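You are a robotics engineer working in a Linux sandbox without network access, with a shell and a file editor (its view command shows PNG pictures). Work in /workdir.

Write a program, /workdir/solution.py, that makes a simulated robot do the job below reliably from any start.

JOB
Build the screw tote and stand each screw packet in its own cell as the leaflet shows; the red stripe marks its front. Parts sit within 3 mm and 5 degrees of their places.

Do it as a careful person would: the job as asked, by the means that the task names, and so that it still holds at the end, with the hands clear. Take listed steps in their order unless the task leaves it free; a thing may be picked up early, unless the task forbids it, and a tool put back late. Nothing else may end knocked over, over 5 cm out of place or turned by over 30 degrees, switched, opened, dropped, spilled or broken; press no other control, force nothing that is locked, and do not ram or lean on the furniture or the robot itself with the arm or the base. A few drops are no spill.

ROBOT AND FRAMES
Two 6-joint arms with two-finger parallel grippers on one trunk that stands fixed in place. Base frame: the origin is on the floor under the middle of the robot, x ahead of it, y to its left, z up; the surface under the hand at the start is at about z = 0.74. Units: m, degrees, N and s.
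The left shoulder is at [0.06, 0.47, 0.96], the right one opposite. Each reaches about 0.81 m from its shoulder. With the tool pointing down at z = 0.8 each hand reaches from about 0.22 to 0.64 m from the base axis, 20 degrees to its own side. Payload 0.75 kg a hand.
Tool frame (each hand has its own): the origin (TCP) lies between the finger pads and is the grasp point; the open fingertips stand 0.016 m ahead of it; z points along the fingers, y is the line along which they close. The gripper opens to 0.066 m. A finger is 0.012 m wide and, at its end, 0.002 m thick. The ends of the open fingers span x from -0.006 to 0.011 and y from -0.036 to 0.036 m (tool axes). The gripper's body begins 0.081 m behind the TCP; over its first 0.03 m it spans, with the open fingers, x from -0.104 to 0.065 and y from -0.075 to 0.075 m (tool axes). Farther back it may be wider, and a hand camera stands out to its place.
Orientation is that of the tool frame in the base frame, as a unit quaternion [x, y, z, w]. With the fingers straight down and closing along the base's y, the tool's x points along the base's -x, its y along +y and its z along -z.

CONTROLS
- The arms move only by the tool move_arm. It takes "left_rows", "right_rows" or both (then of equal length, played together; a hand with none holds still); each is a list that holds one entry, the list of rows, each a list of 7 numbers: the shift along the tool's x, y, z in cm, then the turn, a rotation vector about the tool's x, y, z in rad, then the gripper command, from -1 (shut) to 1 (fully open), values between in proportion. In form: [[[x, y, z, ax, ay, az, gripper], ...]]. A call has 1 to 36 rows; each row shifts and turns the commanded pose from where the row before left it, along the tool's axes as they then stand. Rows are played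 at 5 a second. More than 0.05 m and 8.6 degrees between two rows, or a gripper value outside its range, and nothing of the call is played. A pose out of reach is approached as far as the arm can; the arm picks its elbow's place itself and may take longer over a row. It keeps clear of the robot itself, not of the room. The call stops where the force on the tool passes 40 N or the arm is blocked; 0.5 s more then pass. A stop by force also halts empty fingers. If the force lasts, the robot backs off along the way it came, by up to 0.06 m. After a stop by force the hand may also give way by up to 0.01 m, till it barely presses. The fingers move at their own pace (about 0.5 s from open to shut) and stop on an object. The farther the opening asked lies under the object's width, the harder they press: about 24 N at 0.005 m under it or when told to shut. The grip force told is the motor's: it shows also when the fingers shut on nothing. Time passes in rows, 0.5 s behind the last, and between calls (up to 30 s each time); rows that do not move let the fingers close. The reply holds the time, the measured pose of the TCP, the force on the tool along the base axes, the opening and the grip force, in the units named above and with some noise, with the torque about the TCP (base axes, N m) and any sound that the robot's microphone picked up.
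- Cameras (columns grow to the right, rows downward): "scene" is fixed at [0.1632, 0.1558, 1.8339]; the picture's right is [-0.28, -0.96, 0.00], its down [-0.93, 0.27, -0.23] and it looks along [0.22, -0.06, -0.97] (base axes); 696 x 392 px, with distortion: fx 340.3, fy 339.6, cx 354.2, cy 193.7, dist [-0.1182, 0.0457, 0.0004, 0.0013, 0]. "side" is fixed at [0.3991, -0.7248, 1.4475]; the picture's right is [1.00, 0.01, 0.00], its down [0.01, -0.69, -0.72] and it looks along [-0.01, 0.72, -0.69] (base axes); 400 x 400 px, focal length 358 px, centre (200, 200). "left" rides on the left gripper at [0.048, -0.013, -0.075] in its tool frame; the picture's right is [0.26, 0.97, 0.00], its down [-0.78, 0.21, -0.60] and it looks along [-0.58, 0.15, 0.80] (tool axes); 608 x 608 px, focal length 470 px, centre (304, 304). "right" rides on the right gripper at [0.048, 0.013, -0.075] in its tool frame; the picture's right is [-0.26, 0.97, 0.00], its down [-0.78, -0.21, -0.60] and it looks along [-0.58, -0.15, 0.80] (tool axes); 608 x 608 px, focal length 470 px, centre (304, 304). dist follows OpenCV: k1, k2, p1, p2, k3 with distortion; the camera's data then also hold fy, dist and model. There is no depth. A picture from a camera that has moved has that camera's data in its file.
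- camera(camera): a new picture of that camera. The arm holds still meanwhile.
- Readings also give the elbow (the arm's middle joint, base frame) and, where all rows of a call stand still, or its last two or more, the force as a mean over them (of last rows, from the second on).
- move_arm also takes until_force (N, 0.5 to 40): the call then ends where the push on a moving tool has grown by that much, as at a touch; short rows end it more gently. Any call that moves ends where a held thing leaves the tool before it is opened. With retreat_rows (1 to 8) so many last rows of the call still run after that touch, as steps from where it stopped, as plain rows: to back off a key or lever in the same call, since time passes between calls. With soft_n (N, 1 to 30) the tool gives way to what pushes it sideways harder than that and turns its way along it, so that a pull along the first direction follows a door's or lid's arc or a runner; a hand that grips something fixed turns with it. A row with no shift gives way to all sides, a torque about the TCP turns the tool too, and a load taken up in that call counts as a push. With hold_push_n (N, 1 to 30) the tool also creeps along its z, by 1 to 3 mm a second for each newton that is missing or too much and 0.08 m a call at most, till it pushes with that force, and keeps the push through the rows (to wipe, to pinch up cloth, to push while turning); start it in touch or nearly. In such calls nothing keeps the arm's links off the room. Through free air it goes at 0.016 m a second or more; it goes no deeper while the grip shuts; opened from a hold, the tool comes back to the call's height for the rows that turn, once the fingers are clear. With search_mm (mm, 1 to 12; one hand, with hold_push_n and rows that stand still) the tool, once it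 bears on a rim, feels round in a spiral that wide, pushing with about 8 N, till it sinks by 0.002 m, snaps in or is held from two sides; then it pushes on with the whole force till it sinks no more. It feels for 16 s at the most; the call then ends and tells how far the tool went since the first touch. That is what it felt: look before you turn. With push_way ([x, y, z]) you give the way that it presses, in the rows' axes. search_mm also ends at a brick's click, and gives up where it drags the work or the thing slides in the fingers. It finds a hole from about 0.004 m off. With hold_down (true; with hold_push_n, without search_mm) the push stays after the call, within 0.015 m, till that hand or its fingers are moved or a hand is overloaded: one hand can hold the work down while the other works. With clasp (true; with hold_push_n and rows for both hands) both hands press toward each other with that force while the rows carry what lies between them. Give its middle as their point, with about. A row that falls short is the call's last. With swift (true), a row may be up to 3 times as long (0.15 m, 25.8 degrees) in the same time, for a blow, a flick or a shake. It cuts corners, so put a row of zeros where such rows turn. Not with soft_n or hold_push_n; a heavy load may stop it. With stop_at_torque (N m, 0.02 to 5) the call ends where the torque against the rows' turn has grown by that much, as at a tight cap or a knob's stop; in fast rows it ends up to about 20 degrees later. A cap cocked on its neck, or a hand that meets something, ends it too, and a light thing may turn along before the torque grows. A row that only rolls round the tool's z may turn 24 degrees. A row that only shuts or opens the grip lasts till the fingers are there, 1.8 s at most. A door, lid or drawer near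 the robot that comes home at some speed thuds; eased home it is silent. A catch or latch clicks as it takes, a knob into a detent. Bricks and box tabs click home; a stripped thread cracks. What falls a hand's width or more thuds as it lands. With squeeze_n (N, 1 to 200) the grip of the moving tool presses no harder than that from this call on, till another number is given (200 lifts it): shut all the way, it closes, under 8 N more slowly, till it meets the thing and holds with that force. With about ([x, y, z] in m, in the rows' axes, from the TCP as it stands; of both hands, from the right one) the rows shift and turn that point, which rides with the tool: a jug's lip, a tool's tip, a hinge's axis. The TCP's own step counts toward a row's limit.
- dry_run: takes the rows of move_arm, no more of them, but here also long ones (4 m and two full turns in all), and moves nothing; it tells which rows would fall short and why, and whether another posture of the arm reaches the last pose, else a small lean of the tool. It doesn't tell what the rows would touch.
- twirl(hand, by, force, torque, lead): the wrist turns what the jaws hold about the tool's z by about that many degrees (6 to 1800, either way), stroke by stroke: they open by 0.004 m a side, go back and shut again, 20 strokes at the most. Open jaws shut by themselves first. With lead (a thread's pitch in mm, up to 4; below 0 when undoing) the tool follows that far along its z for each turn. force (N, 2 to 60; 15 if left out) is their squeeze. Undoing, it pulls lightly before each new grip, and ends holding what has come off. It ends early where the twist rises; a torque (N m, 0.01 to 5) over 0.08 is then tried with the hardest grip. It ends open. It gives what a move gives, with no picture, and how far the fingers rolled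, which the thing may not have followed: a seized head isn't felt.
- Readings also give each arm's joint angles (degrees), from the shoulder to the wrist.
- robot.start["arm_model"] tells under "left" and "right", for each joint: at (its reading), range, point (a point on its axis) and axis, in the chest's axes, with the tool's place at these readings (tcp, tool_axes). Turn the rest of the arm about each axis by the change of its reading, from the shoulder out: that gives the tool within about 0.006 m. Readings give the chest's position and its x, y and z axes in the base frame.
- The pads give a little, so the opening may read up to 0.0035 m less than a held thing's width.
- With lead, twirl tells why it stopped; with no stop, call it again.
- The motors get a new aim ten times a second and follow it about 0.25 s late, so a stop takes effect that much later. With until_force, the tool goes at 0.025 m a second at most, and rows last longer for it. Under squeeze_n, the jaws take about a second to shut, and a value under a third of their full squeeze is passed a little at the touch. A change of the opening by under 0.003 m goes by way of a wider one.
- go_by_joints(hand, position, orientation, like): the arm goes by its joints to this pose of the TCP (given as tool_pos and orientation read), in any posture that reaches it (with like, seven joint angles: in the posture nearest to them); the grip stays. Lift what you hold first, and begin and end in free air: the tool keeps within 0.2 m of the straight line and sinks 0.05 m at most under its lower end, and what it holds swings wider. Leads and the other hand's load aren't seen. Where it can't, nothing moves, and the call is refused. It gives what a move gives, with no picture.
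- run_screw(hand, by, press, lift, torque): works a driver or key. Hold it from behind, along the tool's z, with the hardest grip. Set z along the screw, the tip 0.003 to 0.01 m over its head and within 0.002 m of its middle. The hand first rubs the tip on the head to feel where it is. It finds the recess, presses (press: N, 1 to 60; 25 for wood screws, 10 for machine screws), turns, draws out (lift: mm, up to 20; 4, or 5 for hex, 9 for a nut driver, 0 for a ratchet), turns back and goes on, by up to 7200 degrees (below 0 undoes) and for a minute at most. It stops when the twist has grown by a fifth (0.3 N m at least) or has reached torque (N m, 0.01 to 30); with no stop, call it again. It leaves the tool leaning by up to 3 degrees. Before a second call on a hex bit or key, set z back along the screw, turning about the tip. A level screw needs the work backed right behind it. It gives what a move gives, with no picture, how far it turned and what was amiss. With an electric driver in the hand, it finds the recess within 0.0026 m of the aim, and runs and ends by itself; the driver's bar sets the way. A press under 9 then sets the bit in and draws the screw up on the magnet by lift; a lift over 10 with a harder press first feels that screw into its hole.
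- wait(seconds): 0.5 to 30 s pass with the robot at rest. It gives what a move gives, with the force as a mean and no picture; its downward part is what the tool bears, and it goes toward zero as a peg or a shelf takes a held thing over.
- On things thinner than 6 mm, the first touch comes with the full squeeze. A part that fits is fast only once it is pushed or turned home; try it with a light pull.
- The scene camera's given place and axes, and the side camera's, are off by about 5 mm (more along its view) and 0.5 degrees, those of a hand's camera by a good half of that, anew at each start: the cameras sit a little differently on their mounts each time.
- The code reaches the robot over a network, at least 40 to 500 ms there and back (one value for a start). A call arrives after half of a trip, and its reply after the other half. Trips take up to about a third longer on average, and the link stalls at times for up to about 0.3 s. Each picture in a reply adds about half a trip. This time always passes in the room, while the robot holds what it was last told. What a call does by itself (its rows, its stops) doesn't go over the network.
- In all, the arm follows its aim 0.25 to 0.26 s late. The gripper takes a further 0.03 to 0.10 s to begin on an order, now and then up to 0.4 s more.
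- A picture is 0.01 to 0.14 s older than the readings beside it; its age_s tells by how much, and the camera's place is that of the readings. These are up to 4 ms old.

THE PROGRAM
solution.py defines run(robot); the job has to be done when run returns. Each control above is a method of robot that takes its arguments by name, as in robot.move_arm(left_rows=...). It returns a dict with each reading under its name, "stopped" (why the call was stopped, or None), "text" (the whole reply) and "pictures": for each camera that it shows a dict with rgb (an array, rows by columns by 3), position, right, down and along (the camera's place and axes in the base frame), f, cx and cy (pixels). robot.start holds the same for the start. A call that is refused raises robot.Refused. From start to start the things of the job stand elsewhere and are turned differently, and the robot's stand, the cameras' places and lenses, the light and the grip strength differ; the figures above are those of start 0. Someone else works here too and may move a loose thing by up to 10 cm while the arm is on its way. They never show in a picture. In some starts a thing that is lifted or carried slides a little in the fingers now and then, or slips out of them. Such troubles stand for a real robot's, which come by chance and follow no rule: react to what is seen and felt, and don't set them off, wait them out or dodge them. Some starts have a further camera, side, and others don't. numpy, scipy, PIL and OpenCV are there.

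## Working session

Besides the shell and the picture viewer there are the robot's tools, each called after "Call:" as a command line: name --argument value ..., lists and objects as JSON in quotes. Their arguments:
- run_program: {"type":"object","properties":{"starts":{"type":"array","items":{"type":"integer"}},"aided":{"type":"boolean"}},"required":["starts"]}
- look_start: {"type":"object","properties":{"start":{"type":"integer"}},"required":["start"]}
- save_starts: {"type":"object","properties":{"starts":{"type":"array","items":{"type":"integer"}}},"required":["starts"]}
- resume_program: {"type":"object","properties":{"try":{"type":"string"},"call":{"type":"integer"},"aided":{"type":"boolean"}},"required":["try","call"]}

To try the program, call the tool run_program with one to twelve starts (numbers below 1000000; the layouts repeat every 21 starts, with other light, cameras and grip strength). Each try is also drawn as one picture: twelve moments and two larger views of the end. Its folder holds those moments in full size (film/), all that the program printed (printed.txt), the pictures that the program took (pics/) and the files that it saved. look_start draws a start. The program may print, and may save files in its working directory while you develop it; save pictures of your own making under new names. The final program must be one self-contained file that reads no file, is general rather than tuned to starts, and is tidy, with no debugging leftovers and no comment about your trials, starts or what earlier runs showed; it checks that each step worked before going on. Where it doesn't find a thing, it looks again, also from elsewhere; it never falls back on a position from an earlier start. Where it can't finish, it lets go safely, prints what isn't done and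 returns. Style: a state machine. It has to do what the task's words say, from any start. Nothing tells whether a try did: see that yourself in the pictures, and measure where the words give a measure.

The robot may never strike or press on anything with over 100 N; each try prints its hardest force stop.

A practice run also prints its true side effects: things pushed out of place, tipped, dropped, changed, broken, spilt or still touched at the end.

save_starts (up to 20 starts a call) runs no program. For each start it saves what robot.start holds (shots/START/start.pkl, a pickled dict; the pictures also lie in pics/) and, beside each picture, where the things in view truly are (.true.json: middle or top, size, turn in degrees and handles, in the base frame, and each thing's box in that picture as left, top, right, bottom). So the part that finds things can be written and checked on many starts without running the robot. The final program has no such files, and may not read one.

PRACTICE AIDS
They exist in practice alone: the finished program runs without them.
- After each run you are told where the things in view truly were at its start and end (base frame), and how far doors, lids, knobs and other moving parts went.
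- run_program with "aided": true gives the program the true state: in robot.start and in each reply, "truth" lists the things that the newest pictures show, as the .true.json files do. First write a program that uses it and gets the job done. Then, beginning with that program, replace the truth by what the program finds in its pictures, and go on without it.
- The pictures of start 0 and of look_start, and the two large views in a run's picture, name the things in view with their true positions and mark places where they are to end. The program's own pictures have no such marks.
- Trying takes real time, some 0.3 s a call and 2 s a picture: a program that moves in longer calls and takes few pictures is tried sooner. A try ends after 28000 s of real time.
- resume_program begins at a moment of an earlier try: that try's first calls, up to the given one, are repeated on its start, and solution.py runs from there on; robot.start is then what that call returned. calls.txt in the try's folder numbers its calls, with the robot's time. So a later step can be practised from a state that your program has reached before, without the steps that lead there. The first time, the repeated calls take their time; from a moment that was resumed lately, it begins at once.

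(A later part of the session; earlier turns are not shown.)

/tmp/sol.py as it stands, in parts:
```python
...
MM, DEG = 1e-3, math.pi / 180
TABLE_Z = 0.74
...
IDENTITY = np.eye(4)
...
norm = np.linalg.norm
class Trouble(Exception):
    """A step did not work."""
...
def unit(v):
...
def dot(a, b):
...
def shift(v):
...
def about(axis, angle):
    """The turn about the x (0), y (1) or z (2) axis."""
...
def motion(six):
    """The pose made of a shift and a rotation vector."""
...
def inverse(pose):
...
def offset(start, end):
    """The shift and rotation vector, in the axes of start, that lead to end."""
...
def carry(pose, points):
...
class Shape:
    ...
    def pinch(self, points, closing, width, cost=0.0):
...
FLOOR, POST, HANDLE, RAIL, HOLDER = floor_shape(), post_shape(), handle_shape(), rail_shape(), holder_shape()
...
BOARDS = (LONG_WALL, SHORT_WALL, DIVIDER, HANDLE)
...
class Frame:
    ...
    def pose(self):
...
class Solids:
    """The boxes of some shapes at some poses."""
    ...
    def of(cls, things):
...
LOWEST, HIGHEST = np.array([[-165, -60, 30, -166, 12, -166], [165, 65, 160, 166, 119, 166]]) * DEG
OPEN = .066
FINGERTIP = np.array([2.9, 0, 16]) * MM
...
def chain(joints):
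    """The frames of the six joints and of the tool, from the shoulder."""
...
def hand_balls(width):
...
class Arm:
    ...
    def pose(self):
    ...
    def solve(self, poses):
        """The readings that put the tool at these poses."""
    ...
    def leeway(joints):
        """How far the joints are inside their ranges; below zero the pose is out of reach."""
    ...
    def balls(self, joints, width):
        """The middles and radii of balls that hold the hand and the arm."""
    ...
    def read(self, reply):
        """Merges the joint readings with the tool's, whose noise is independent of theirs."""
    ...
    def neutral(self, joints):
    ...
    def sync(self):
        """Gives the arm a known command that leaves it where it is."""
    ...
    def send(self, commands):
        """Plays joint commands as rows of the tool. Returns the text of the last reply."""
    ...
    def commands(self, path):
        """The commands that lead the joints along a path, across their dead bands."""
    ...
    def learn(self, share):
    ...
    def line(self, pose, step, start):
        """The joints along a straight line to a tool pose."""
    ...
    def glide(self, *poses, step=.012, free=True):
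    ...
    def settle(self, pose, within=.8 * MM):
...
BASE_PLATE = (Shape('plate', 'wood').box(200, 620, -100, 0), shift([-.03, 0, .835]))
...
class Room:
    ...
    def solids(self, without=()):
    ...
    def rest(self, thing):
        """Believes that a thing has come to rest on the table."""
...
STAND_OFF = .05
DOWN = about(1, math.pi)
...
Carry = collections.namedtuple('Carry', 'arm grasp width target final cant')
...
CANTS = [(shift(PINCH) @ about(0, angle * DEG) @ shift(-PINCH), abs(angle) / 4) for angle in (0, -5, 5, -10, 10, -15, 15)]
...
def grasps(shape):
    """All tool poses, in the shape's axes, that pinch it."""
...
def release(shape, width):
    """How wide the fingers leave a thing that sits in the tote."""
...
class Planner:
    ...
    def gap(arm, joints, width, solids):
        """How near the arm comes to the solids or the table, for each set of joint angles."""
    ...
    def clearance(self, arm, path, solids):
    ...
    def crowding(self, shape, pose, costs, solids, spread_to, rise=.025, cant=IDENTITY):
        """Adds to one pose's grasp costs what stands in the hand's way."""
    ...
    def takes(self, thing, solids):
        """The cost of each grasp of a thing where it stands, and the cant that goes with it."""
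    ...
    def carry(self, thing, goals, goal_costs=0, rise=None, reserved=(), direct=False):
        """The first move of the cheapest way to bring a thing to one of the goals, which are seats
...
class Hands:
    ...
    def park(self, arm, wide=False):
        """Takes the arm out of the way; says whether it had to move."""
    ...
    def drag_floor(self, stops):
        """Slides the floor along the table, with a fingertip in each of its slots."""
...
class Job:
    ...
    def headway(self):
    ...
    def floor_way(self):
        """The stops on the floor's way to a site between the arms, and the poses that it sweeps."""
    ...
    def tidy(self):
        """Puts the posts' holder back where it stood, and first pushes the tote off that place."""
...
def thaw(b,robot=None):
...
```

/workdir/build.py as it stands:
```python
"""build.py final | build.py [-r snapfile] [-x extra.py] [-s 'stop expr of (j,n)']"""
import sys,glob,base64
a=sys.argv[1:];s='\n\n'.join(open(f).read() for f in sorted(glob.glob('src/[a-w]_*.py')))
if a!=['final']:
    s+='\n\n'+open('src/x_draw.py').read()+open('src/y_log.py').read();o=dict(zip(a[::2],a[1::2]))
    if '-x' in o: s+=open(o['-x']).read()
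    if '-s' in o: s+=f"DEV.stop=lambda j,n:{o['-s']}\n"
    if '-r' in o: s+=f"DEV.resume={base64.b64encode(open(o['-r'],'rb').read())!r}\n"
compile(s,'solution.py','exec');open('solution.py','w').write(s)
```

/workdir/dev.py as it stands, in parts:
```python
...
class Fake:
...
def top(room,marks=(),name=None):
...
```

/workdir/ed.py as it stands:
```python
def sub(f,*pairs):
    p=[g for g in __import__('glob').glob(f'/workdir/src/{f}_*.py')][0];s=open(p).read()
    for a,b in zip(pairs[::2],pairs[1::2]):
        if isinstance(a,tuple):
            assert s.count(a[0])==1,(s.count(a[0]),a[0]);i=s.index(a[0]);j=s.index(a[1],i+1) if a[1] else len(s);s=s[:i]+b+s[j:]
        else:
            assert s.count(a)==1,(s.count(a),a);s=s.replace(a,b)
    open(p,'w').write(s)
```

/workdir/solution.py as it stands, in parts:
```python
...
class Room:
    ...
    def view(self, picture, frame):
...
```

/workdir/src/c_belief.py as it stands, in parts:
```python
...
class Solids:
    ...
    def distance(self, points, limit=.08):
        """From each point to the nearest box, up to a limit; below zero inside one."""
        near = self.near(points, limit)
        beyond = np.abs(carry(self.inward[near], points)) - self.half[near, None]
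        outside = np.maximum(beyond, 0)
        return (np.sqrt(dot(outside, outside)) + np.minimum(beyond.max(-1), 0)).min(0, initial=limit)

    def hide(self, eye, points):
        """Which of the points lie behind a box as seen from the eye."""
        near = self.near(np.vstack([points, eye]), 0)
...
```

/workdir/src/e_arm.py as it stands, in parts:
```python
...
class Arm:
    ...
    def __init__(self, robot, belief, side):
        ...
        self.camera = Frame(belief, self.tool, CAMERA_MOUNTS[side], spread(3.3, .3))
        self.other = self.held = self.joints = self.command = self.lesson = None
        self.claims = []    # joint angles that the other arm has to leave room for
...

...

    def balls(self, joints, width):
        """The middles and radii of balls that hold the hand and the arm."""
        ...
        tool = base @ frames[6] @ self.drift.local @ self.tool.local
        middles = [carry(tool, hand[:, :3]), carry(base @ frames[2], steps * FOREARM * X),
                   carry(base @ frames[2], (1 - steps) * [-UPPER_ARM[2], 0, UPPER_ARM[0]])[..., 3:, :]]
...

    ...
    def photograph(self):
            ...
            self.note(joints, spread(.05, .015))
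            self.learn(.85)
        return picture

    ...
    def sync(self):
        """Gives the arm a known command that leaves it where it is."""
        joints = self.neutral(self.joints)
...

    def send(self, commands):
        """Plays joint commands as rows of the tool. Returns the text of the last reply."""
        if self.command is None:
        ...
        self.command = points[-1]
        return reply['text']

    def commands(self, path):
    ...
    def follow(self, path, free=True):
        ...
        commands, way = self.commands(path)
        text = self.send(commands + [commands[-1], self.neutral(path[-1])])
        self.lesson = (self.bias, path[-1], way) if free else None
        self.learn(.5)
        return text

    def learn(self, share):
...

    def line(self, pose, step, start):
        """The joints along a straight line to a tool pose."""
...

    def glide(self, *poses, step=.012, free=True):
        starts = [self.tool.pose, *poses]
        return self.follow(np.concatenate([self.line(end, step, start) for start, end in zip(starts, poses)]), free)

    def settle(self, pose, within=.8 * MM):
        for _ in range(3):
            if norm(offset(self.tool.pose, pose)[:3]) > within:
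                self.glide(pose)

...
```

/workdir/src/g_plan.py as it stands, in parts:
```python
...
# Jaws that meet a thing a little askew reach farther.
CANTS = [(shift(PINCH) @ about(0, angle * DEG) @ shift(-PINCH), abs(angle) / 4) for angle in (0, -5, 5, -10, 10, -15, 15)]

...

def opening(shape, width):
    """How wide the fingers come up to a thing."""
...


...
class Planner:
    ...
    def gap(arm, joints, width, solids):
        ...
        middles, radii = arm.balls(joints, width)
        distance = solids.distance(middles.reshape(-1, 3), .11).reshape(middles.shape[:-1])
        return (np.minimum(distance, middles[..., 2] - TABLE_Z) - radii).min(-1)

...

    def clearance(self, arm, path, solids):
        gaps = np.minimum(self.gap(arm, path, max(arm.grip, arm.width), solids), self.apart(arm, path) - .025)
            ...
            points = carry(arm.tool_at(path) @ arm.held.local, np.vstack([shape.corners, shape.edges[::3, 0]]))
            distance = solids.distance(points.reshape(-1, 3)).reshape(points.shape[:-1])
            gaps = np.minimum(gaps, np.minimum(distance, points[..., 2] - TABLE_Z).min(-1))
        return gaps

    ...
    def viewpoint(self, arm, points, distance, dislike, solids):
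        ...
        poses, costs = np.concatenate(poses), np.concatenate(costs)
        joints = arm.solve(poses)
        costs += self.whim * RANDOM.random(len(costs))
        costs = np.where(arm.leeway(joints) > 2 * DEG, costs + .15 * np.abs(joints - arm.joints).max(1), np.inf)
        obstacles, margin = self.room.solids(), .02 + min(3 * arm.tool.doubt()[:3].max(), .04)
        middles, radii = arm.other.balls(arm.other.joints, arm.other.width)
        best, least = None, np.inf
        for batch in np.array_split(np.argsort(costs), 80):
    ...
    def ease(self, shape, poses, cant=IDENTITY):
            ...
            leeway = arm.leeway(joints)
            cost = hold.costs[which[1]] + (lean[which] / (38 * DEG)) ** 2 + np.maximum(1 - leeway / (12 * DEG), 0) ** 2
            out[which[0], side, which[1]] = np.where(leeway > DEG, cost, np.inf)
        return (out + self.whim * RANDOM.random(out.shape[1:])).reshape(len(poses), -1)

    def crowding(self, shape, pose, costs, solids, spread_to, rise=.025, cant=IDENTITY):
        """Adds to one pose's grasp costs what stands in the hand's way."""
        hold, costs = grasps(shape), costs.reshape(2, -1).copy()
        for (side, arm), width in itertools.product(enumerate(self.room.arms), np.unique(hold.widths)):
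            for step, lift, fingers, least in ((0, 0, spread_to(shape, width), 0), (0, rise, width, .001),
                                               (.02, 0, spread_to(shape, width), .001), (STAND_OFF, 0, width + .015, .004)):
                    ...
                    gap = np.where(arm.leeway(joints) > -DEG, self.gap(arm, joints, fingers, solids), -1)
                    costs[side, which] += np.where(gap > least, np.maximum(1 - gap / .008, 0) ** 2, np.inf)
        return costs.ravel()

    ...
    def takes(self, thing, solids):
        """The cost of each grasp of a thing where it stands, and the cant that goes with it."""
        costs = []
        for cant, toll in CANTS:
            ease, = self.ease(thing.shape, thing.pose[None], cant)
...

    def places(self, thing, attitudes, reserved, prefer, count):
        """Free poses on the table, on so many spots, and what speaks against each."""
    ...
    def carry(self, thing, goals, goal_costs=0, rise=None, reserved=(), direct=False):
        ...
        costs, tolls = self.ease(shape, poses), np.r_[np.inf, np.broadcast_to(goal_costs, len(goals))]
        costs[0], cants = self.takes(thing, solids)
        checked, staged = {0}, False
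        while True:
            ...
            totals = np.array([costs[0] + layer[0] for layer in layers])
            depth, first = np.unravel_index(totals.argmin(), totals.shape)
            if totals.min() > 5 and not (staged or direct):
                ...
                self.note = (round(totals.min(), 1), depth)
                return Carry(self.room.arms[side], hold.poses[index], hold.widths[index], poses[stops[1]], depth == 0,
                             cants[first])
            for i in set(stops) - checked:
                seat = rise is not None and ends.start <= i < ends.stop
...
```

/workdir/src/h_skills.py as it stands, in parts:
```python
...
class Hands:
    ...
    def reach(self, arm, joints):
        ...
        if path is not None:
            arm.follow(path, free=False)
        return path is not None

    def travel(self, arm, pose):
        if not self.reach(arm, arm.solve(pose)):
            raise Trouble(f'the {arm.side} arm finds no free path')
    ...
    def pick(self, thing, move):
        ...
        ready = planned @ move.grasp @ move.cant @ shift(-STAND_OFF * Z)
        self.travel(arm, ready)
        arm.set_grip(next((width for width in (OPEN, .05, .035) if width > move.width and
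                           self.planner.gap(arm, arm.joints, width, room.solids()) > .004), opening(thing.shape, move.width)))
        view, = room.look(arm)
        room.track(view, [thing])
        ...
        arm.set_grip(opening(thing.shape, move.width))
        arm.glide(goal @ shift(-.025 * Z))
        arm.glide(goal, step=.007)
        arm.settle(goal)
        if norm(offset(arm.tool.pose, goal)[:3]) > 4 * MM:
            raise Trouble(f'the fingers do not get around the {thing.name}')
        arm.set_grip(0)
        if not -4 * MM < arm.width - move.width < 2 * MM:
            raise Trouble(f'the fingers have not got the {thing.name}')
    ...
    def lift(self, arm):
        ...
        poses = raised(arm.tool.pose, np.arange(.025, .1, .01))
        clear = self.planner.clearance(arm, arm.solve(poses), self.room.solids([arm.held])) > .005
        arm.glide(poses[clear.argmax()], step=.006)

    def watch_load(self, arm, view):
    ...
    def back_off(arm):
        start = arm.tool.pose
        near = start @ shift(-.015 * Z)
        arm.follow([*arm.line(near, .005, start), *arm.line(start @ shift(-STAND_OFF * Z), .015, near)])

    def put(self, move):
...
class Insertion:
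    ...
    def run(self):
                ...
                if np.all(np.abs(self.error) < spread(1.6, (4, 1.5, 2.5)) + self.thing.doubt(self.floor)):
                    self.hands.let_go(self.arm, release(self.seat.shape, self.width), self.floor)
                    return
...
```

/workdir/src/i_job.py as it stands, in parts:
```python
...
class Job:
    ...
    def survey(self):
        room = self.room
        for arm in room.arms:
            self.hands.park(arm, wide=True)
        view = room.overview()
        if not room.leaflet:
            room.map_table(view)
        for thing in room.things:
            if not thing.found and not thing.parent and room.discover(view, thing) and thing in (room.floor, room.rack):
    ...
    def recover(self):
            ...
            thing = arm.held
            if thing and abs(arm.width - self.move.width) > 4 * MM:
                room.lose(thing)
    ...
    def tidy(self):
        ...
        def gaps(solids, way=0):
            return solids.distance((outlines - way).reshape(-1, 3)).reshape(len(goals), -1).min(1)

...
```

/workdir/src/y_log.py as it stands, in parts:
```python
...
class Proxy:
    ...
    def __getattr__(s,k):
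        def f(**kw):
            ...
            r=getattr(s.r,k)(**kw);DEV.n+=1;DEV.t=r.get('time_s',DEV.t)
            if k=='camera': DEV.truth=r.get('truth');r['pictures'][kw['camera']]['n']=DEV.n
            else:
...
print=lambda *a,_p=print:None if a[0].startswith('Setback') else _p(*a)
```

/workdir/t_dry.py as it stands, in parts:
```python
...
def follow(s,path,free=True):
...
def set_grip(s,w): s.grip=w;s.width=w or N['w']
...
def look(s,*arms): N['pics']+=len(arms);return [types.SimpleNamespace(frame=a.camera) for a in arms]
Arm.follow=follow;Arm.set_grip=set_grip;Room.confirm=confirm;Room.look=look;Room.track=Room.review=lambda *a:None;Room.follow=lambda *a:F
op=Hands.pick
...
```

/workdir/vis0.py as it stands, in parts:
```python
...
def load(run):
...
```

```bash
cd /workdir && cat > t.py <<'E'
from ed import sub
sub('e',
("    def balls(self, joints, width):","        middles = [carry(tool"),
'''    def balls(self, joints, width, told=False):
        """The middles and radii of balls that hold the hand and the arm, truly or as the readings tell."""
        frames, base = (chain(joints), shift(self.shoulder)) if told else (chain(joints + self.error), self.base.pose)
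        steps, hand = np.linspace(0, 1, 7)[:-1, None], hand_balls(round(width, 4))
        tool = base @ frames[6] @ self.drift.local @ self.tool.local
''',
"self.other = self.held = self.joints = self.command = self.lesson = None","self.other = self.held = self.joints = self.command = None",
"""            self.learn(.85)
""","",
'"""Plays joint commands as rows of the tool. Returns the text of the last reply."""','"""Plays joint commands as rows of the tool."""',
"""        return reply['text']
""","",
("        text = self.send(commands +","    def line("),
'''        self.send(commands + [commands[-1], self.neutral(path[-1])])
        self.bias += .4 * free * np.clip(self.joints - path[-1], -.6 * DEG, .6 * DEG) * [way < 0, way > 0]
        self.bias = np.clip(self.bias, -.7 * DEG, .7 * DEG)

''',
"        return self.follow(np.concatenate","        self.follow(np.concatenate",
'"""Gives the arm a known command that leaves it where it is."""','"""Gives the arm a known command that leaves it where it is; rows only add to the last one."""',
"""        for _ in range(3):
            if norm(offset(self.tool.pose, pose)[:3]) > within:""","""        for patience in (1, 1, 1.3, 2, 3):
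            if norm(offset(self.tool.pose, pose)[:3] * [1, 1, .7]) > within * patience:""")
sub('g',
("        distance = solids.distance(middles.reshape","    def clearance("),
'''        gaps = np.minimum(solids.distance(middles, .11), middles[..., 2] - TABLE_Z)
        if (middles[..., 2] - radii)[middles[..., 0] - radii < .21].min(initial=1) < .88:
            gaps = np.minimum(gaps, Solids([BASE_PLATE]).distance(arm.balls(joints, width, True)[0], .11) - .012)
        return (gaps - radii).min(-1)

    @staticmethod
    def apart(arm, joints):
        """How near the arm comes to the other one."""
        other, gaps = arm.other, []
        for told in (False, True):
            mine, my_radii = arm.balls(joints, max(arm.grip, arm.width), told)
            theirs, their_radii = other.balls(np.array([other.joints, *other.claims]), other.width, told)
            theirs, their_radii = np.concatenate(theirs), np.tile(their_radii, len(theirs))
            squares = dot(mine, mine)[..., None] + dot(theirs, theirs) - 2 * mine @ theirs.T
            gaps.append((np.sqrt(np.abs(squares)) - my_radii[:, None] - their_radii).min((-1, -2)))
        return np.min(gaps, 0)

''',
"""            distance = solids.distance(points.reshape(-1, 3)).reshape(points.shape[:-1])
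            gaps = np.minimum(gaps, np.minimum(distance, points""","""            gaps = np.minimum(gaps, np.minimum(solids.distance(points), points""",
"""            cost = hold.costs[which[1]] + (lean[which] / (38 * DEG)) ** 2 + np.maximum(1 - leeway / (12 * DEG), 0) ** 2
""","""            cost = hold.costs[which[1]] + (lean[which] / (38 * DEG)) ** 2 + shortfall(leeway, 12 * DEG)
""",
"((0, 0, spread_to(shape, width), 0), (0, rise","((0, 0, spread_to(shape, width), brush), (0, rise",
"""        hold, costs = grasps(shape), costs.reshape(2, -1).copy()
""","""        hold, costs, brush = grasps(shape), costs.reshape(2, -1).copy(), -.002 * (spread_to is release)
""",
"""np.where(gap > least, np.maximum(1 - gap / .008, 0) ** 2, np.inf)
""","""np.where(gap > least, shortfall(gap, .008) + 1500 * np.maximum(-gap, 0), np.inf)
                    costs[side, which] += 2 * bool(lift) * shortfall((joints - LOWEST)[:, 2], 22 * DEG)
""",
"""def opening(shape""",'''def shortfall(have, want):
    return np.maximum(1 - have / want, 0) ** 2


def opening(shape''',
"for angle in (0, -5, 5, -10, 10, -15, 15)]","for angle in (0, -5, 5, -10, 10, -15, 15, -22, 22)]",
("        for cant, toll in CANTS:","    def places"),
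'''        for cant, toll in CANTS[:7 if thing.shape in BOARDS else None]:
            ease, = self.ease(thing.shape, thing.pose[None], cant)
            costs.append(self.crowding(thing.shape, thing.pose, ease, solids, opening, cant=cant) + toll)
            if costs[0].min() < .5:
                break
        return np.min(costs, 0), [CANTS[i][0] for i in np.argmin(costs, 0)], costs[0]

''',
'"""The cost of each grasp of a thing where it stands, and the cant that goes with it."""','"""The cost of each grasp of a thing where it stands, the cant that goes with it, and its cost without one."""',
"costs[0], cants = self.takes(thing, solids)","costs[0], cants, square = self.takes(thing, solids)",
"""            depth, first = np.unravel""","""            if shape not in BOARDS:     # only a thin thing rights itself between canted jaws
                totals[0] = square + layers[0][0]
            depth, first = np.unravel""",
("                return Carry(self.room.arms[side], hold","            for i in set(stops)"),
"""                cant = cants[first] if depth or shape in BOARDS else IDENTITY
                grasp, cant = (hold.poses[index], cant) if shape in BOARDS else (hold.poses[index] @ cant, IDENTITY)
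                return Carry(self.room.arms[side], grasp, hold.widths[index], poses[stops[1]], depth == 0, cant)
""",
"            if shape not in BOARDS:     # only","            if strict:     # only",
"cants[first] if depth or shape in BOARDS else","cants[first] if depth or not strict else",
"checked, staged = {0}, False","checked, staged, strict = {0}, False, rise is not None and shape not in BOARDS")
sub('c',("        near = self.near(points, limit)","    def hide"),
'''        flat = points.reshape(-1, 3)
        near = self.near(flat, limit)
        beyond = np.abs(carry(self.inward[near], flat)) - self.half[near, None]
        outside = np.maximum(beyond, 0)
        distance = np.sqrt(dot(outside, outside)) + np.minimum(beyond.max(-1), 0)
        return distance.min(0, initial=limit).reshape(points.shape[:-1])

''')
sub('h',"""            arm.follow(path, free=False)
        return path is not None

    def travel""","""            arm.follow(path, free=False)
            arm.sync()
        return path is not None

    def travel""",
("        self.travel(arm, ready)\n        arm.set_grip(next","        view, = room.look(arm)"),
"""        spread_to = next((width for width in (OPEN, .05, .035) if width > move.width and
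                          self.planner.gap(arm, arm.solve(ready), width, room.solids()) > .006), opening(thing.shape, move.width))
        arm.set_grip(min(arm.grip, spread_to))
        self.travel(arm, ready)
        arm.set_grip(spread_to)
""",
"""        arm.glide(goal @ shift(-.025 * Z))
        arm.glide(goal, step=.007)
        arm.settle(goal)
""","""        arm.settle(goal @ shift(-STAND_OFF * Z), 2.5 * MM)
        for back, within in ((.022, 2 * MM), (0, .8 * MM)):
            arm.glide(goal @ shift(-back * Z), step=.006)
            arm.settle(goal @ shift(-back * Z), within)
""",
"arm.width - move.width < 2 * MM","arm.width - move.width < 2 * MM + .07 * move.width",
"""        clear = self.planner.clearance(arm, arm.solve(poses), self.room.solids([arm.held])) > .005
        arm.glide(poses[clear.argmax()], step=.006)
""","""        joints = arm.solve(poses)
        merit = np.minimum(self.planner.clearance(arm, joints, self.room.solids([arm.held])), .005)
        able = arm.leeway(joints) > -6 * DEG
        if able.any():
            arm.glide(poses[able][merit[able].argmax()], step=.006)
""",
"""        start = arm.tool.pose
        near = start @ shift(-.015 * Z)
        arm.follow([*arm.line(near, .005, start), *arm.line(start @ shift(-STAND_OFF * Z), .015, near)])
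""","""        near, far = arm.tool.pose @ shift([-.015 * Z, -STAND_OFF * Z])
        try:
            arm.follow([*arm.line(near, .005, arm.tool.pose), *arm.line(far, .015, near)])
        except Stopped:
            arm.set_grip(min(arm.grip + .004, OPEN))
            arm.glide(far, step=.006)
""",
"release(self.seat.shape, self.width), self.floor)","release(self.seat.shape, max(self.width, self.arm.width + MM)), self.floor)")
sub('i',"return solids.distance((outlines - way).reshape(-1, 3)).reshape(len(goals), -1).min(1)","return solids.distance(outlines - way).min(1)",
"""        for arm in room.arms:
            thing = arm.held
""","""        for arm in room.arms:
            if arm.other.held and self.planner.apart(arm, arm.joints) < .06:
                self.hands.park(arm)
        for arm in room.arms:
            thing = arm.held
""",
"if thing and abs(arm.width - self.move.width) > 4 * MM:","if thing and arm.width < .5 * self.move.width:")
E
python3 t.py; sed -i 's/^Arm.follow=follow;/Arm.sync=lambda s:None;Arm.follow=follow;/' t_dry.py; export OMP_NUM_THREADS=1 OPENBLAS_NUM_THREADS=1; for d in runs/023*; do ls $d/s*make_room.snap | head -1; done | xargs -P2 -n1 python3 t_dry.py | cut -c1-330
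```

```text
21 posR raiR raiL5 holL floL15 posR posR1/0 posR15 posL divL divL lonL lonL shoL shoL30 hanL raiR15 raiL15 purR greR redR30 bluR30* bluL yelR oraR push[75.  0.] 
  !!no hand can push the tote ['tidy', 'push', 'push_tote'] push[75.  0.] 
  !!no hand can push the tote ['tidy', 'push', 'push_tote'] push[75.  0.] 
  !!no hand can push the tote ['tidy', 'push', 'push_tote'] | open 0 real~24min cpu32
24 raiL raiR greR15 holL floL15 posL posL posL15 posL30 divL divL lonL lonL15 shoL shoL45 hanL15 raiR15 raiL15 redR45* redL30 yelR15 purR47* purR oraR30* oraL30* oraL bluR30* bluL45* bluL greR push[85.  0.] push[90.  0.] holL | open 0 real~28min cpu48
25 posL raiR raiL purR holL floL posR posL60 posR posL divL divL lonL lonL shoL shoL30 hanL raiR15 raiL15 purR redR30 oraR bluR30* bluL15 greR yelR30* yelR push[75.  0.] 
  !!no hand can push the tote ['tidy', 'push', 'push_tote'] push[75.  0.] 
  !!no hand can push the tote ['tidy', 'push', 'push_tote'] push[75.  0.] 
  !!no hand can push the tote ['tidy', 'push', 'push_tote'] | open 0 real~25min cpu40
34 posL posL redR holR15 
  !!no hand can draw the floor of the tote near ['make_room', 'drag_floor'] 
  !!no hand can draw the floor of the tote near ['make_room', 'drag_floor'] 
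  !!no hand can draw the floor of the tote near ['make_room', 'drag_floor'] | open 19 real~1min cpu3
35 posL posL raiR15 !range-4 
  !!the right arm cannot follow a line there ['set_down', 'put', 'glide', 'line'] 
  !!there is no place to set the rail down ['recover', 'aside'] 
  !!there is no place to set the rail down ['recover', 'aside'] | open 19 real~1min cpu3
33 posL raiL18 raiL5 holR floL15 posR posR30 posR15 posL divL divL lonL lonL shoL shoL30 hanL raiL15 raiL15 bluR15* bluL15 oraR greR yelR redR15 purR push[110.   0.] 
  !!no hand can push the tote ['tidy', 'push', 'push_tote'] push[110.   0.] 
  !!no hand can push the tote ['tidy', 'push', 'push_tote'] push[110.   0.] 
  !!no hand can push the tote ['tidy', 'push', 'push_tote'] | open 0 real~24min cpu38
36 posR posR raiL greR holL floL15 posR posR posL posR15 divL divL lonL shoL lonL15 shoL30 hanL raiR15 raiL15 redR purR30* purL15 oraR30* oraR bluR greR30* greL15 yelR45* yelL push[90.  0.] push[90.  0.] holL | open 0 real~26min cpu39
39 posL15 posR raiL raiL purR holR30 floL15 posR posL posR posL divL divL lonL lonL shoL shoL15 hanL15 raiL15 raiL15 greR yelR15 oraR30* oraL15 redR45* redL15 bluR30* bluL30* bluL purR push[85.  0.] 
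  !!no hand can push the tote ['tidy', 'push', 'push_tote'] push[85.  0.] 
  !!no hand can push the tote ['tidy', 'push', 'push_tote'] push[85.  0.] 
  !!no hand can push the tote ['tidy', 'push', 'push_tote'] | open 0 real~25min cpu35
```

```bash
cd /workdir && cat > t.py <<'E'
from dev import *
L=lambda n:thaw(open(f'/tmp/fail{n}.snap','rb').read(),Fake(None))
j=L('21_1');r=j.room;p=j.planner;floor=r.floor;way=np.array([.075,0,0])
contact=floor.pose@shift([0,-.085,-.01])@about(2,math.pi/2)
for arm,roll in itertools.product(r.arms,(0,math.pi)):
    o=[]
    for lean in np.arange(-10,41,5)*DEG:
        tool = contact @ about(1, -lean) @ about(2, roll) @ DOWN @ shift(-FINGERTIP)
        q=arm.solve(shift([-.012 * unit(way) + .03 * Z, -.012 * unit(way), way, way + .03 * unit(way)]) @ tool)
        m,k=arm.balls(q[:2],OPEN);m2,_=arm.balls(q[:2],OPEN,True)
        o.append(f'{lean/DEG:.0f}:{(Solids.of(r.present).distance(m)-k).min()*1e3:.0f},{(Solids([BASE_PLATE]).distance(m2)-k).min()*1e3:.0f},{arm.leeway(q).min()/DEG:.0f}')
    print(arm.side,roll>0,*o)
j=L('34_1');r=j.room;p=j.planner;stops,_=j.floor_way();poses=np.array([r.floor.pose,*stops]);print(poses[:,:2,3].round(3).tolist())
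e=p.ease(FLOOR,poses);print(np.isfinite(e).reshape(len(e),2,-1).sum(2).tolist(),np.isfinite(e.sum(0)).sum(),[np.isfinite(p.crowding(FLOOR,a,b,r.solids([r.floor]),opening,0)).reshape(2,-1).sum(1) for a,b in zip(poses,e)])
top(r,name='v/a.png')
j=L('35_1');a=j.move.arm;print(j.move.target[:3,3],a.solve(j.move.target@j.move.grasp)/DEG,a.solve(j.move.target@inverse(j.thing.local))/DEG,offset(j.move.grasp,inverse(j.thing.local)))
E
python3 t.py
```

```text
left False -10:-20,2,10 -5:-30,-5,12 0:-25,-10,14 5:-12,-14,16 10:2,-19,18 15:11,-25,19 20:12,-31,19 25:12,-39,20 30:13,-46,19 35:13,-55,19 40:13,-64,18
left True -10:-7,23,11 -5:-2,17,13 0:3,10,15 5:8,2,17 10:12,-6,18 15:12,-16,19 20:12,-26,19 25:13,-38,20 30:13,-50,19 35:13,-62,19 40:13,-76,18
right False -10:-20,10,2 -5:-30,1,5 0:-25,-6,8 5:-12,-11,10 10:2,-16,12 15:11,-22,13 20:12,-29,14 25:12,-36,15 30:13,-44,15 35:13,-52,14 40:13,-61,14
right True -10:-7,28,3 -5:-2,22,6 0:3,15,9 5:8,7,11 10:12,-2,13 15:12,-13,14 20:12,-23,14 25:13,-35,15 30:13,-47,15 35:13,-60,14 40:13,-73,14
[[0.54, 0.0], [0.348, 0.02]]
[[13, 0], [70, 50]] 13 [array([9, 0]), array([35, 24])]
[ 0.32 -0.37  0.74] [ 14.12  14.8  145.1   45.86  13.81 175.74] [ 14.12  14.8  145.1   45.85  13.81 175.75] [ 0.  0. -0. -0.  0. -0.]
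```

```bash
cd /workdir && cat > t.py <<'E'
from ed import sub
sub('g',"(lean[which] / (38 * DEG)) ** 2 + shortfall(leeway, 12 * DEG)","shortfall(leeway, 12 * DEG)\n            cost += (lean[which] / (38 * DEG)) ** 2 + (lean[which] / (54 * DEG)) ** 6",
"""                grasp, cant = (hold.poses[index], cant) if shape in BOARDS else (hold.poses[index] @ cant, IDENTITY)
                return Carry(self.room.arms[side], grasp, hold.widths[index], poses[stops[1]], depth == 0, cant)
""","""                move = Carry(self.room.arms[side], hold.poses[index], hold.widths[index], poses[stops[1]], depth == 0, cant)
                if shape in BOARDS or np.allclose(cant, IDENTITY):
                    return move
                ease = np.where(np.arange(len(square)) == first, self.ease(shape, move.target[None], cant)[0], np.inf)
                if self.crowding(shape, move.target, ease, solids, opening, cant=cant)[first] < costs[stops[1], first] + 1:
                    return move._replace(grasp=move.grasp @ cant, cant=IDENTITY)
                costs[stops[1], first] = np.inf
""")
sub('h',"""        if not np.isfinite(costs.min()):
            raise Trouble('no hand can draw the floor of the tote near')
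""","""        if not np.isfinite(costs.min()):
            half = offset(floor.pose, stops[0]) / 2
            if norm(half[:3]) < .02:
                raise Trouble('no hand can draw the floor of the tote near')
            return self.drag_floor([floor.pose @ motion(half)])
""","""        self.room.rest(floor)
""","""        return self.room.rest(floor)
""","solids).min() > .003:\n                options.append((min(arm.leeway(joints).min(), .2)","solids).min() > .002:\n                options.append((min(arm.leeway(joints).min(), .2)")
sub('i',"max(.32, room.table","max(.338, room.table","""        self.floor_near = True
        self.headway()
""","""        self.floor_near = norm(offset(stops[-1], room.floor.pose)[:3]) < .015
        if self.floor_near:
            self.headway()
""")
E
python3 t.py; export OMP_NUM_THREADS=1 OPENBLAS_NUM_THREADS=1; for d in runs/023*{21,25,33,34,35,39}; do ls $d/s*make_room.snap | head -1; done | xargs -P2 -n1 python3 t_dry.py | cut -c1-330
```

```text
21 posR raiR raiL5 holL floL15 posR posR1/0 posR15 posL divL divL lonL lonL shoL shoL30 hanL raiR15 raiL15 purR greR redR30 bluR30* bluL15 yelR oraR push[70.  0.] push[70.  0.] holL | open 0 real~25min cpu38
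25 posL raiR raiL purR holL floL posR posL45* posL posR posL divL divL lonL lonL shoL shoL30 hanL raiR15 raiL15 redR30 bluR30* bluL15 oraR greR purR yelR30* yelR push[70.  0.] push[70.  0.] holL | open 0 real~26min cpu41
33 posL raiL5 holR floL15 posR posR30 posR15 posL divL divL lonL lonL shoL shoL30 hanL 
  !!no way is found to seat the rail ['choose'] 
  !!no way is found to seat the rail ['choose'] 
  !!no way is found to seat the rail ['choose'] | open 8 real~14min cpu18
34 posL posL redR holR15 floL30 floL15 posR15 posR45 posL posL15 divL divL lonL shoL lonL shoL30 hanL raiL15 raiR15 bluR30* bluL15 purR yelR15 redR30 oraR45* oraL greR15 push[95.  0.] 
  !!no hand can push the tote ['tidy', 'push', 'push_tote'] push[95.  0.] 
  !!no hand can push the tote ['tidy', 'push', 'push_tote'] push[95.  0.] 
  !!no hand can push the tote ['tidy', 'push', 'push_tote'] | open 0 real~25min cpu33
35 posL posL raiR15 raiL15 purR holL floR15 posL posL posR30 posL15 divL divL lonL lonL shoL shoL30 hanL raiR15 raiL15 oraR bluR30* bluL15 greR purR redR30 yelR push[65.  0.] 
  !!no hand can push the tote ['tidy', 'push', 'push_tote'] push[65.  0.] 
  !!no hand can push the tote ['tidy', 'push', 'push_tote'] push[65.  0.] 
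  !!no hand can push the tote ['tidy', 'push', 'push_tote'] | open 0 real~25min cpu35
39 posL15 posR raiL raiL purR holR30 floL15 posR posL posR posL divL divL lonL lonL shoL shoL15 hanL15 raiL15 raiL15 greR yelR15 oraR30* oraL15 redR45* redL15 bluR30* bluL30* bluL purR push[85.  0.] 
  !!no hand can push the tote ['tidy', 'push', 'push_tote'] push[85.  0.] 
  !!no hand can push the tote ['tidy', 'push', 'push_tote'] push[85.  0.] 
  !!no hand can push the tote ['tidy', 'push', 'push_tote'] | open 0 real~25min cpu37
```

```bash
cd /workdir && cat > t.py <<'E'
from dev import *
L=lambda n:thaw(open(f'/tmp/fail{n}.snap','rb').read(),Fake(None))
j=L('39_1');r=j.room;p=j.planner;floor=r.floor;way=np.array([.075,0,0]);print(floor.middle)
contact=floor.pose@shift([0,-.085,-.01])@about(2,math.pi/2)
arm=r.arms[0];o=[]
for lean in np.arange(0,31,5)*DEG:
        tool = contact @ about(1, -lean) @ about(2, math.pi) @ DOWN @ shift(-FINGERTIP)
        q=arm.solve(shift([-.012 * unit(way) + .03 * Z, -.012 * unit(way), way, way + .03 * unit(way)]) @ tool)
        o.append(f'{lean/DEG:.0f}:{p.gap(arm,q[:2],OPEN,r.solids())*1e3},{arm.leeway(q).min()/DEG:.0f}')
print(*o)
j=L('33_1');r=j.room;p=j.planner
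for th in r.small[6:8]:
    c,_,sq=p.takes(th,r.solids([th]));print(th.middle,c.min(),sq.min(),r.floor.middle)
E
python3 t.py
```

```text
[0.36 0.05 0.75]
0:[21.76 -1.28],16 5:[20.28 -9.56],18 10:[ 11.07 -18.77],19 15:[  1.01 -28.84],20 20:[ -9.85 -39.69],21 25:[-21.4  -51.25],21 30:[-33.58 -63.44],21
[0.33 0.51 0.75] 0.15680954354564927 0.15680954354564927 [0.34 0.03 0.75]
[ 0.21 -0.14  0.75] inf inf [0.34 0.03 0.75]
```

```bash
cd /workdir && cat > t.py <<'E'
from dev import *
for s in (25,35,34):
    n=int(sorted(glob.glob(f'runs/023_start{s}/s*tidy.snap'))[0].split('/s')[-1][:4])
    for m in pickle.load(open(f'runs/023_start{s}/moves.pkl','rb')):
        if n<m[1]<n+14:
            T=shift([.06,.47 if m[0]=='left' else -.47,.96])@chain(m[6])[-1]
            if T[2,3]<.8: b=hand_balls(OPEN);print(s,m[1],m[0],(T[:3,3]*1e3).round(),'x',T[:3,0].round(1),'z',T[:3,2],'err',((chain(m[6])[-1]-chain(m[3])[-1])[:3,3]*1e3).round(),((Solids([BASE_PLATE]).distance(carry(T,b[:,:3]))-b[:,3]).min()*1e3).round())
print(thaw(open(f'/tmp/fail21_1.snap','rb').read(),Fake(None)).room.floor.middle)
E
python3 t.py | awk 'NR%2==1' | cut -c1-130; python3 t.py | tail -1
```

```text
25 983 left [234.  30. 795.] x [ 1.  -0.   0.1] z [ 0.1  0.  -1. ] err [-1.  5.  2.] 32.0
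25 985 left [234.  27. 765.] x [ 1.  -0.   0.1] z [ 0.1 -0.  -1. ] err [-2.  2.  2.] 5.0
25 987 left [236.  26. 763.] x [ 1.  -0.   0.1] z [ 0.1   0.01 -0.99] err [-0.  0.  0.] 3.0
25 989 left [318.  16. 764.] x [ 1.  -0.   0.1] z [ 0.07  0.01 -1.  ] err [-21. -10.   0.] 32.0
25 994 left [300.  13. 762.] x [-0.8  0.  -0.6] z [ 0.57 -0.03 -0.82] err [-3. -1. -1.] 15.0
35 679 left [229.  22. 762.] x [ 1.  -0.   0.1] z [ 0.08  0.02 -1.  ] err [-0.  3. -2.] 3.0
35 681 left [229.  17. 765.] x [ 1.  -0.   0.1] z [ 0.08  0.01 -1.  ] err [ 0. -2.  1.] 7.0
35 683 left [298.  13. 765.] x [ 1.  -0.   0.1] z [ 0.07  0.01 -1.  ] err [-13.  -5.   1.] 19.0
35 688 left [294.  11. 792.] x [-0.8  0.  -0.6] z [ 0.57  0.   -0.82] err [-1. -1. -0.] 10.0
34 807 left [249.  33. 796.] x [1.  0.1 0.1] z [ 0.1   0.05 -0.99] err [-2. -0.  1.] 32.0
34 810 left [250.  35. 765.] x [1.  0.  0.1] z [ 0.11  0.04 -0.99] err [-0.  1.  0.] 3.0
34 812 left [251.  32. 766.] x [1.  0.1 0.1] z [ 0.11  0.04 -0.99] err [ 1. -1.  2.] 5.0
34 814 left [349.  22. 765.] x [1.  0.  0.1] z [ 0.07  0.04 -1.  ] err [-23. -10.   1.] 32.0
[0.32 0.02 0.75]
[0.32 0.02 0.75]
```

```bash
cd /workdir && cat > t.py <<'E'
from ed import sub
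sub('e',"(30, 0, -105, 25), (-88, 0, -116, 32),\n                       (-52,","(30, 0, -105, 25), (-88, -11, -117, 22),\n                       (-88, 11, -117, 22), (-52,")
sub('b',"    return shape\n\n\ndef packet_shape","    return shape.pinch([(0, 0, 4), (0, 0, 12)], Y, 22, 1)\n\n\ndef packet_shape")
sub('h',"-.085, -.01])","-.085, -.009])")
E
python3 t.py; export OMP_NUM_THREADS=1 OPENBLAS_NUM_THREADS=1; for d in runs/023*{33,34,35,39}; do ls $d/s*make_room.snap | head -1; done | xargs -P2 -n1 python3 t_dry.py | cut -c1-330;  python3 build.py
```

```text
34 posL posL redR holR15 floL30 floL15 posR15 posR45 posL posL30 divL divL lonL shoL lonL shoL30 hanL raiL15 raiR15 bluR30* bluL15 purR yelR15 redR30 oraR45* oraL greR15 push[95.  0.] push[90.  0.] holR15 | open 0 real~26min cpu37
33 posL raiL5 holR floL15 posR posR30 posR15 posL divL divL lonL lonL shoL shoL30 hanL raiR15* raiR15 raiL15 bluR30* bluL15 oraR30* oraL15 greR yelR redR30 purR push[90.  0.] holR | open 0 real~26min cpu42
35 posL posL raiR15 raiL15 purR holL floR15 posL posL posR30 posL15 divL divL lonL lonL shoL shoL30 hanL raiR15 raiL15 oraR bluR30* bluL15 greR purR redR30 yelR push[65.  0.] push[70.  0.] holL | open 0 real~26min cpu40
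39 posL15 posR raiL raiL purR holR30 floL15 posR posL posR posL divL divL lonL lonL shoL shoL15 hanL15 raiL15 raiL15 greR yelR15 oraR30* oraL15 redR45* redL15 bluR30* bluL30* bluL purR push[85.  0.] push[90.  0.] holR30 | open 0 real~26min cpu39
```

```bash
cd /workdir && sed -i "s/DEV.truth=r.get('truth');r\['pictures'\]\[kw\['camera'\]\]\['n'\]=DEV.n/r['pictures'][kw['camera']].update(n=DEV.n,truth=r.get('truth'))/" src/y_log.py && python3 build.py
grep -c "truth=r" solution.py
```

```text
1
```

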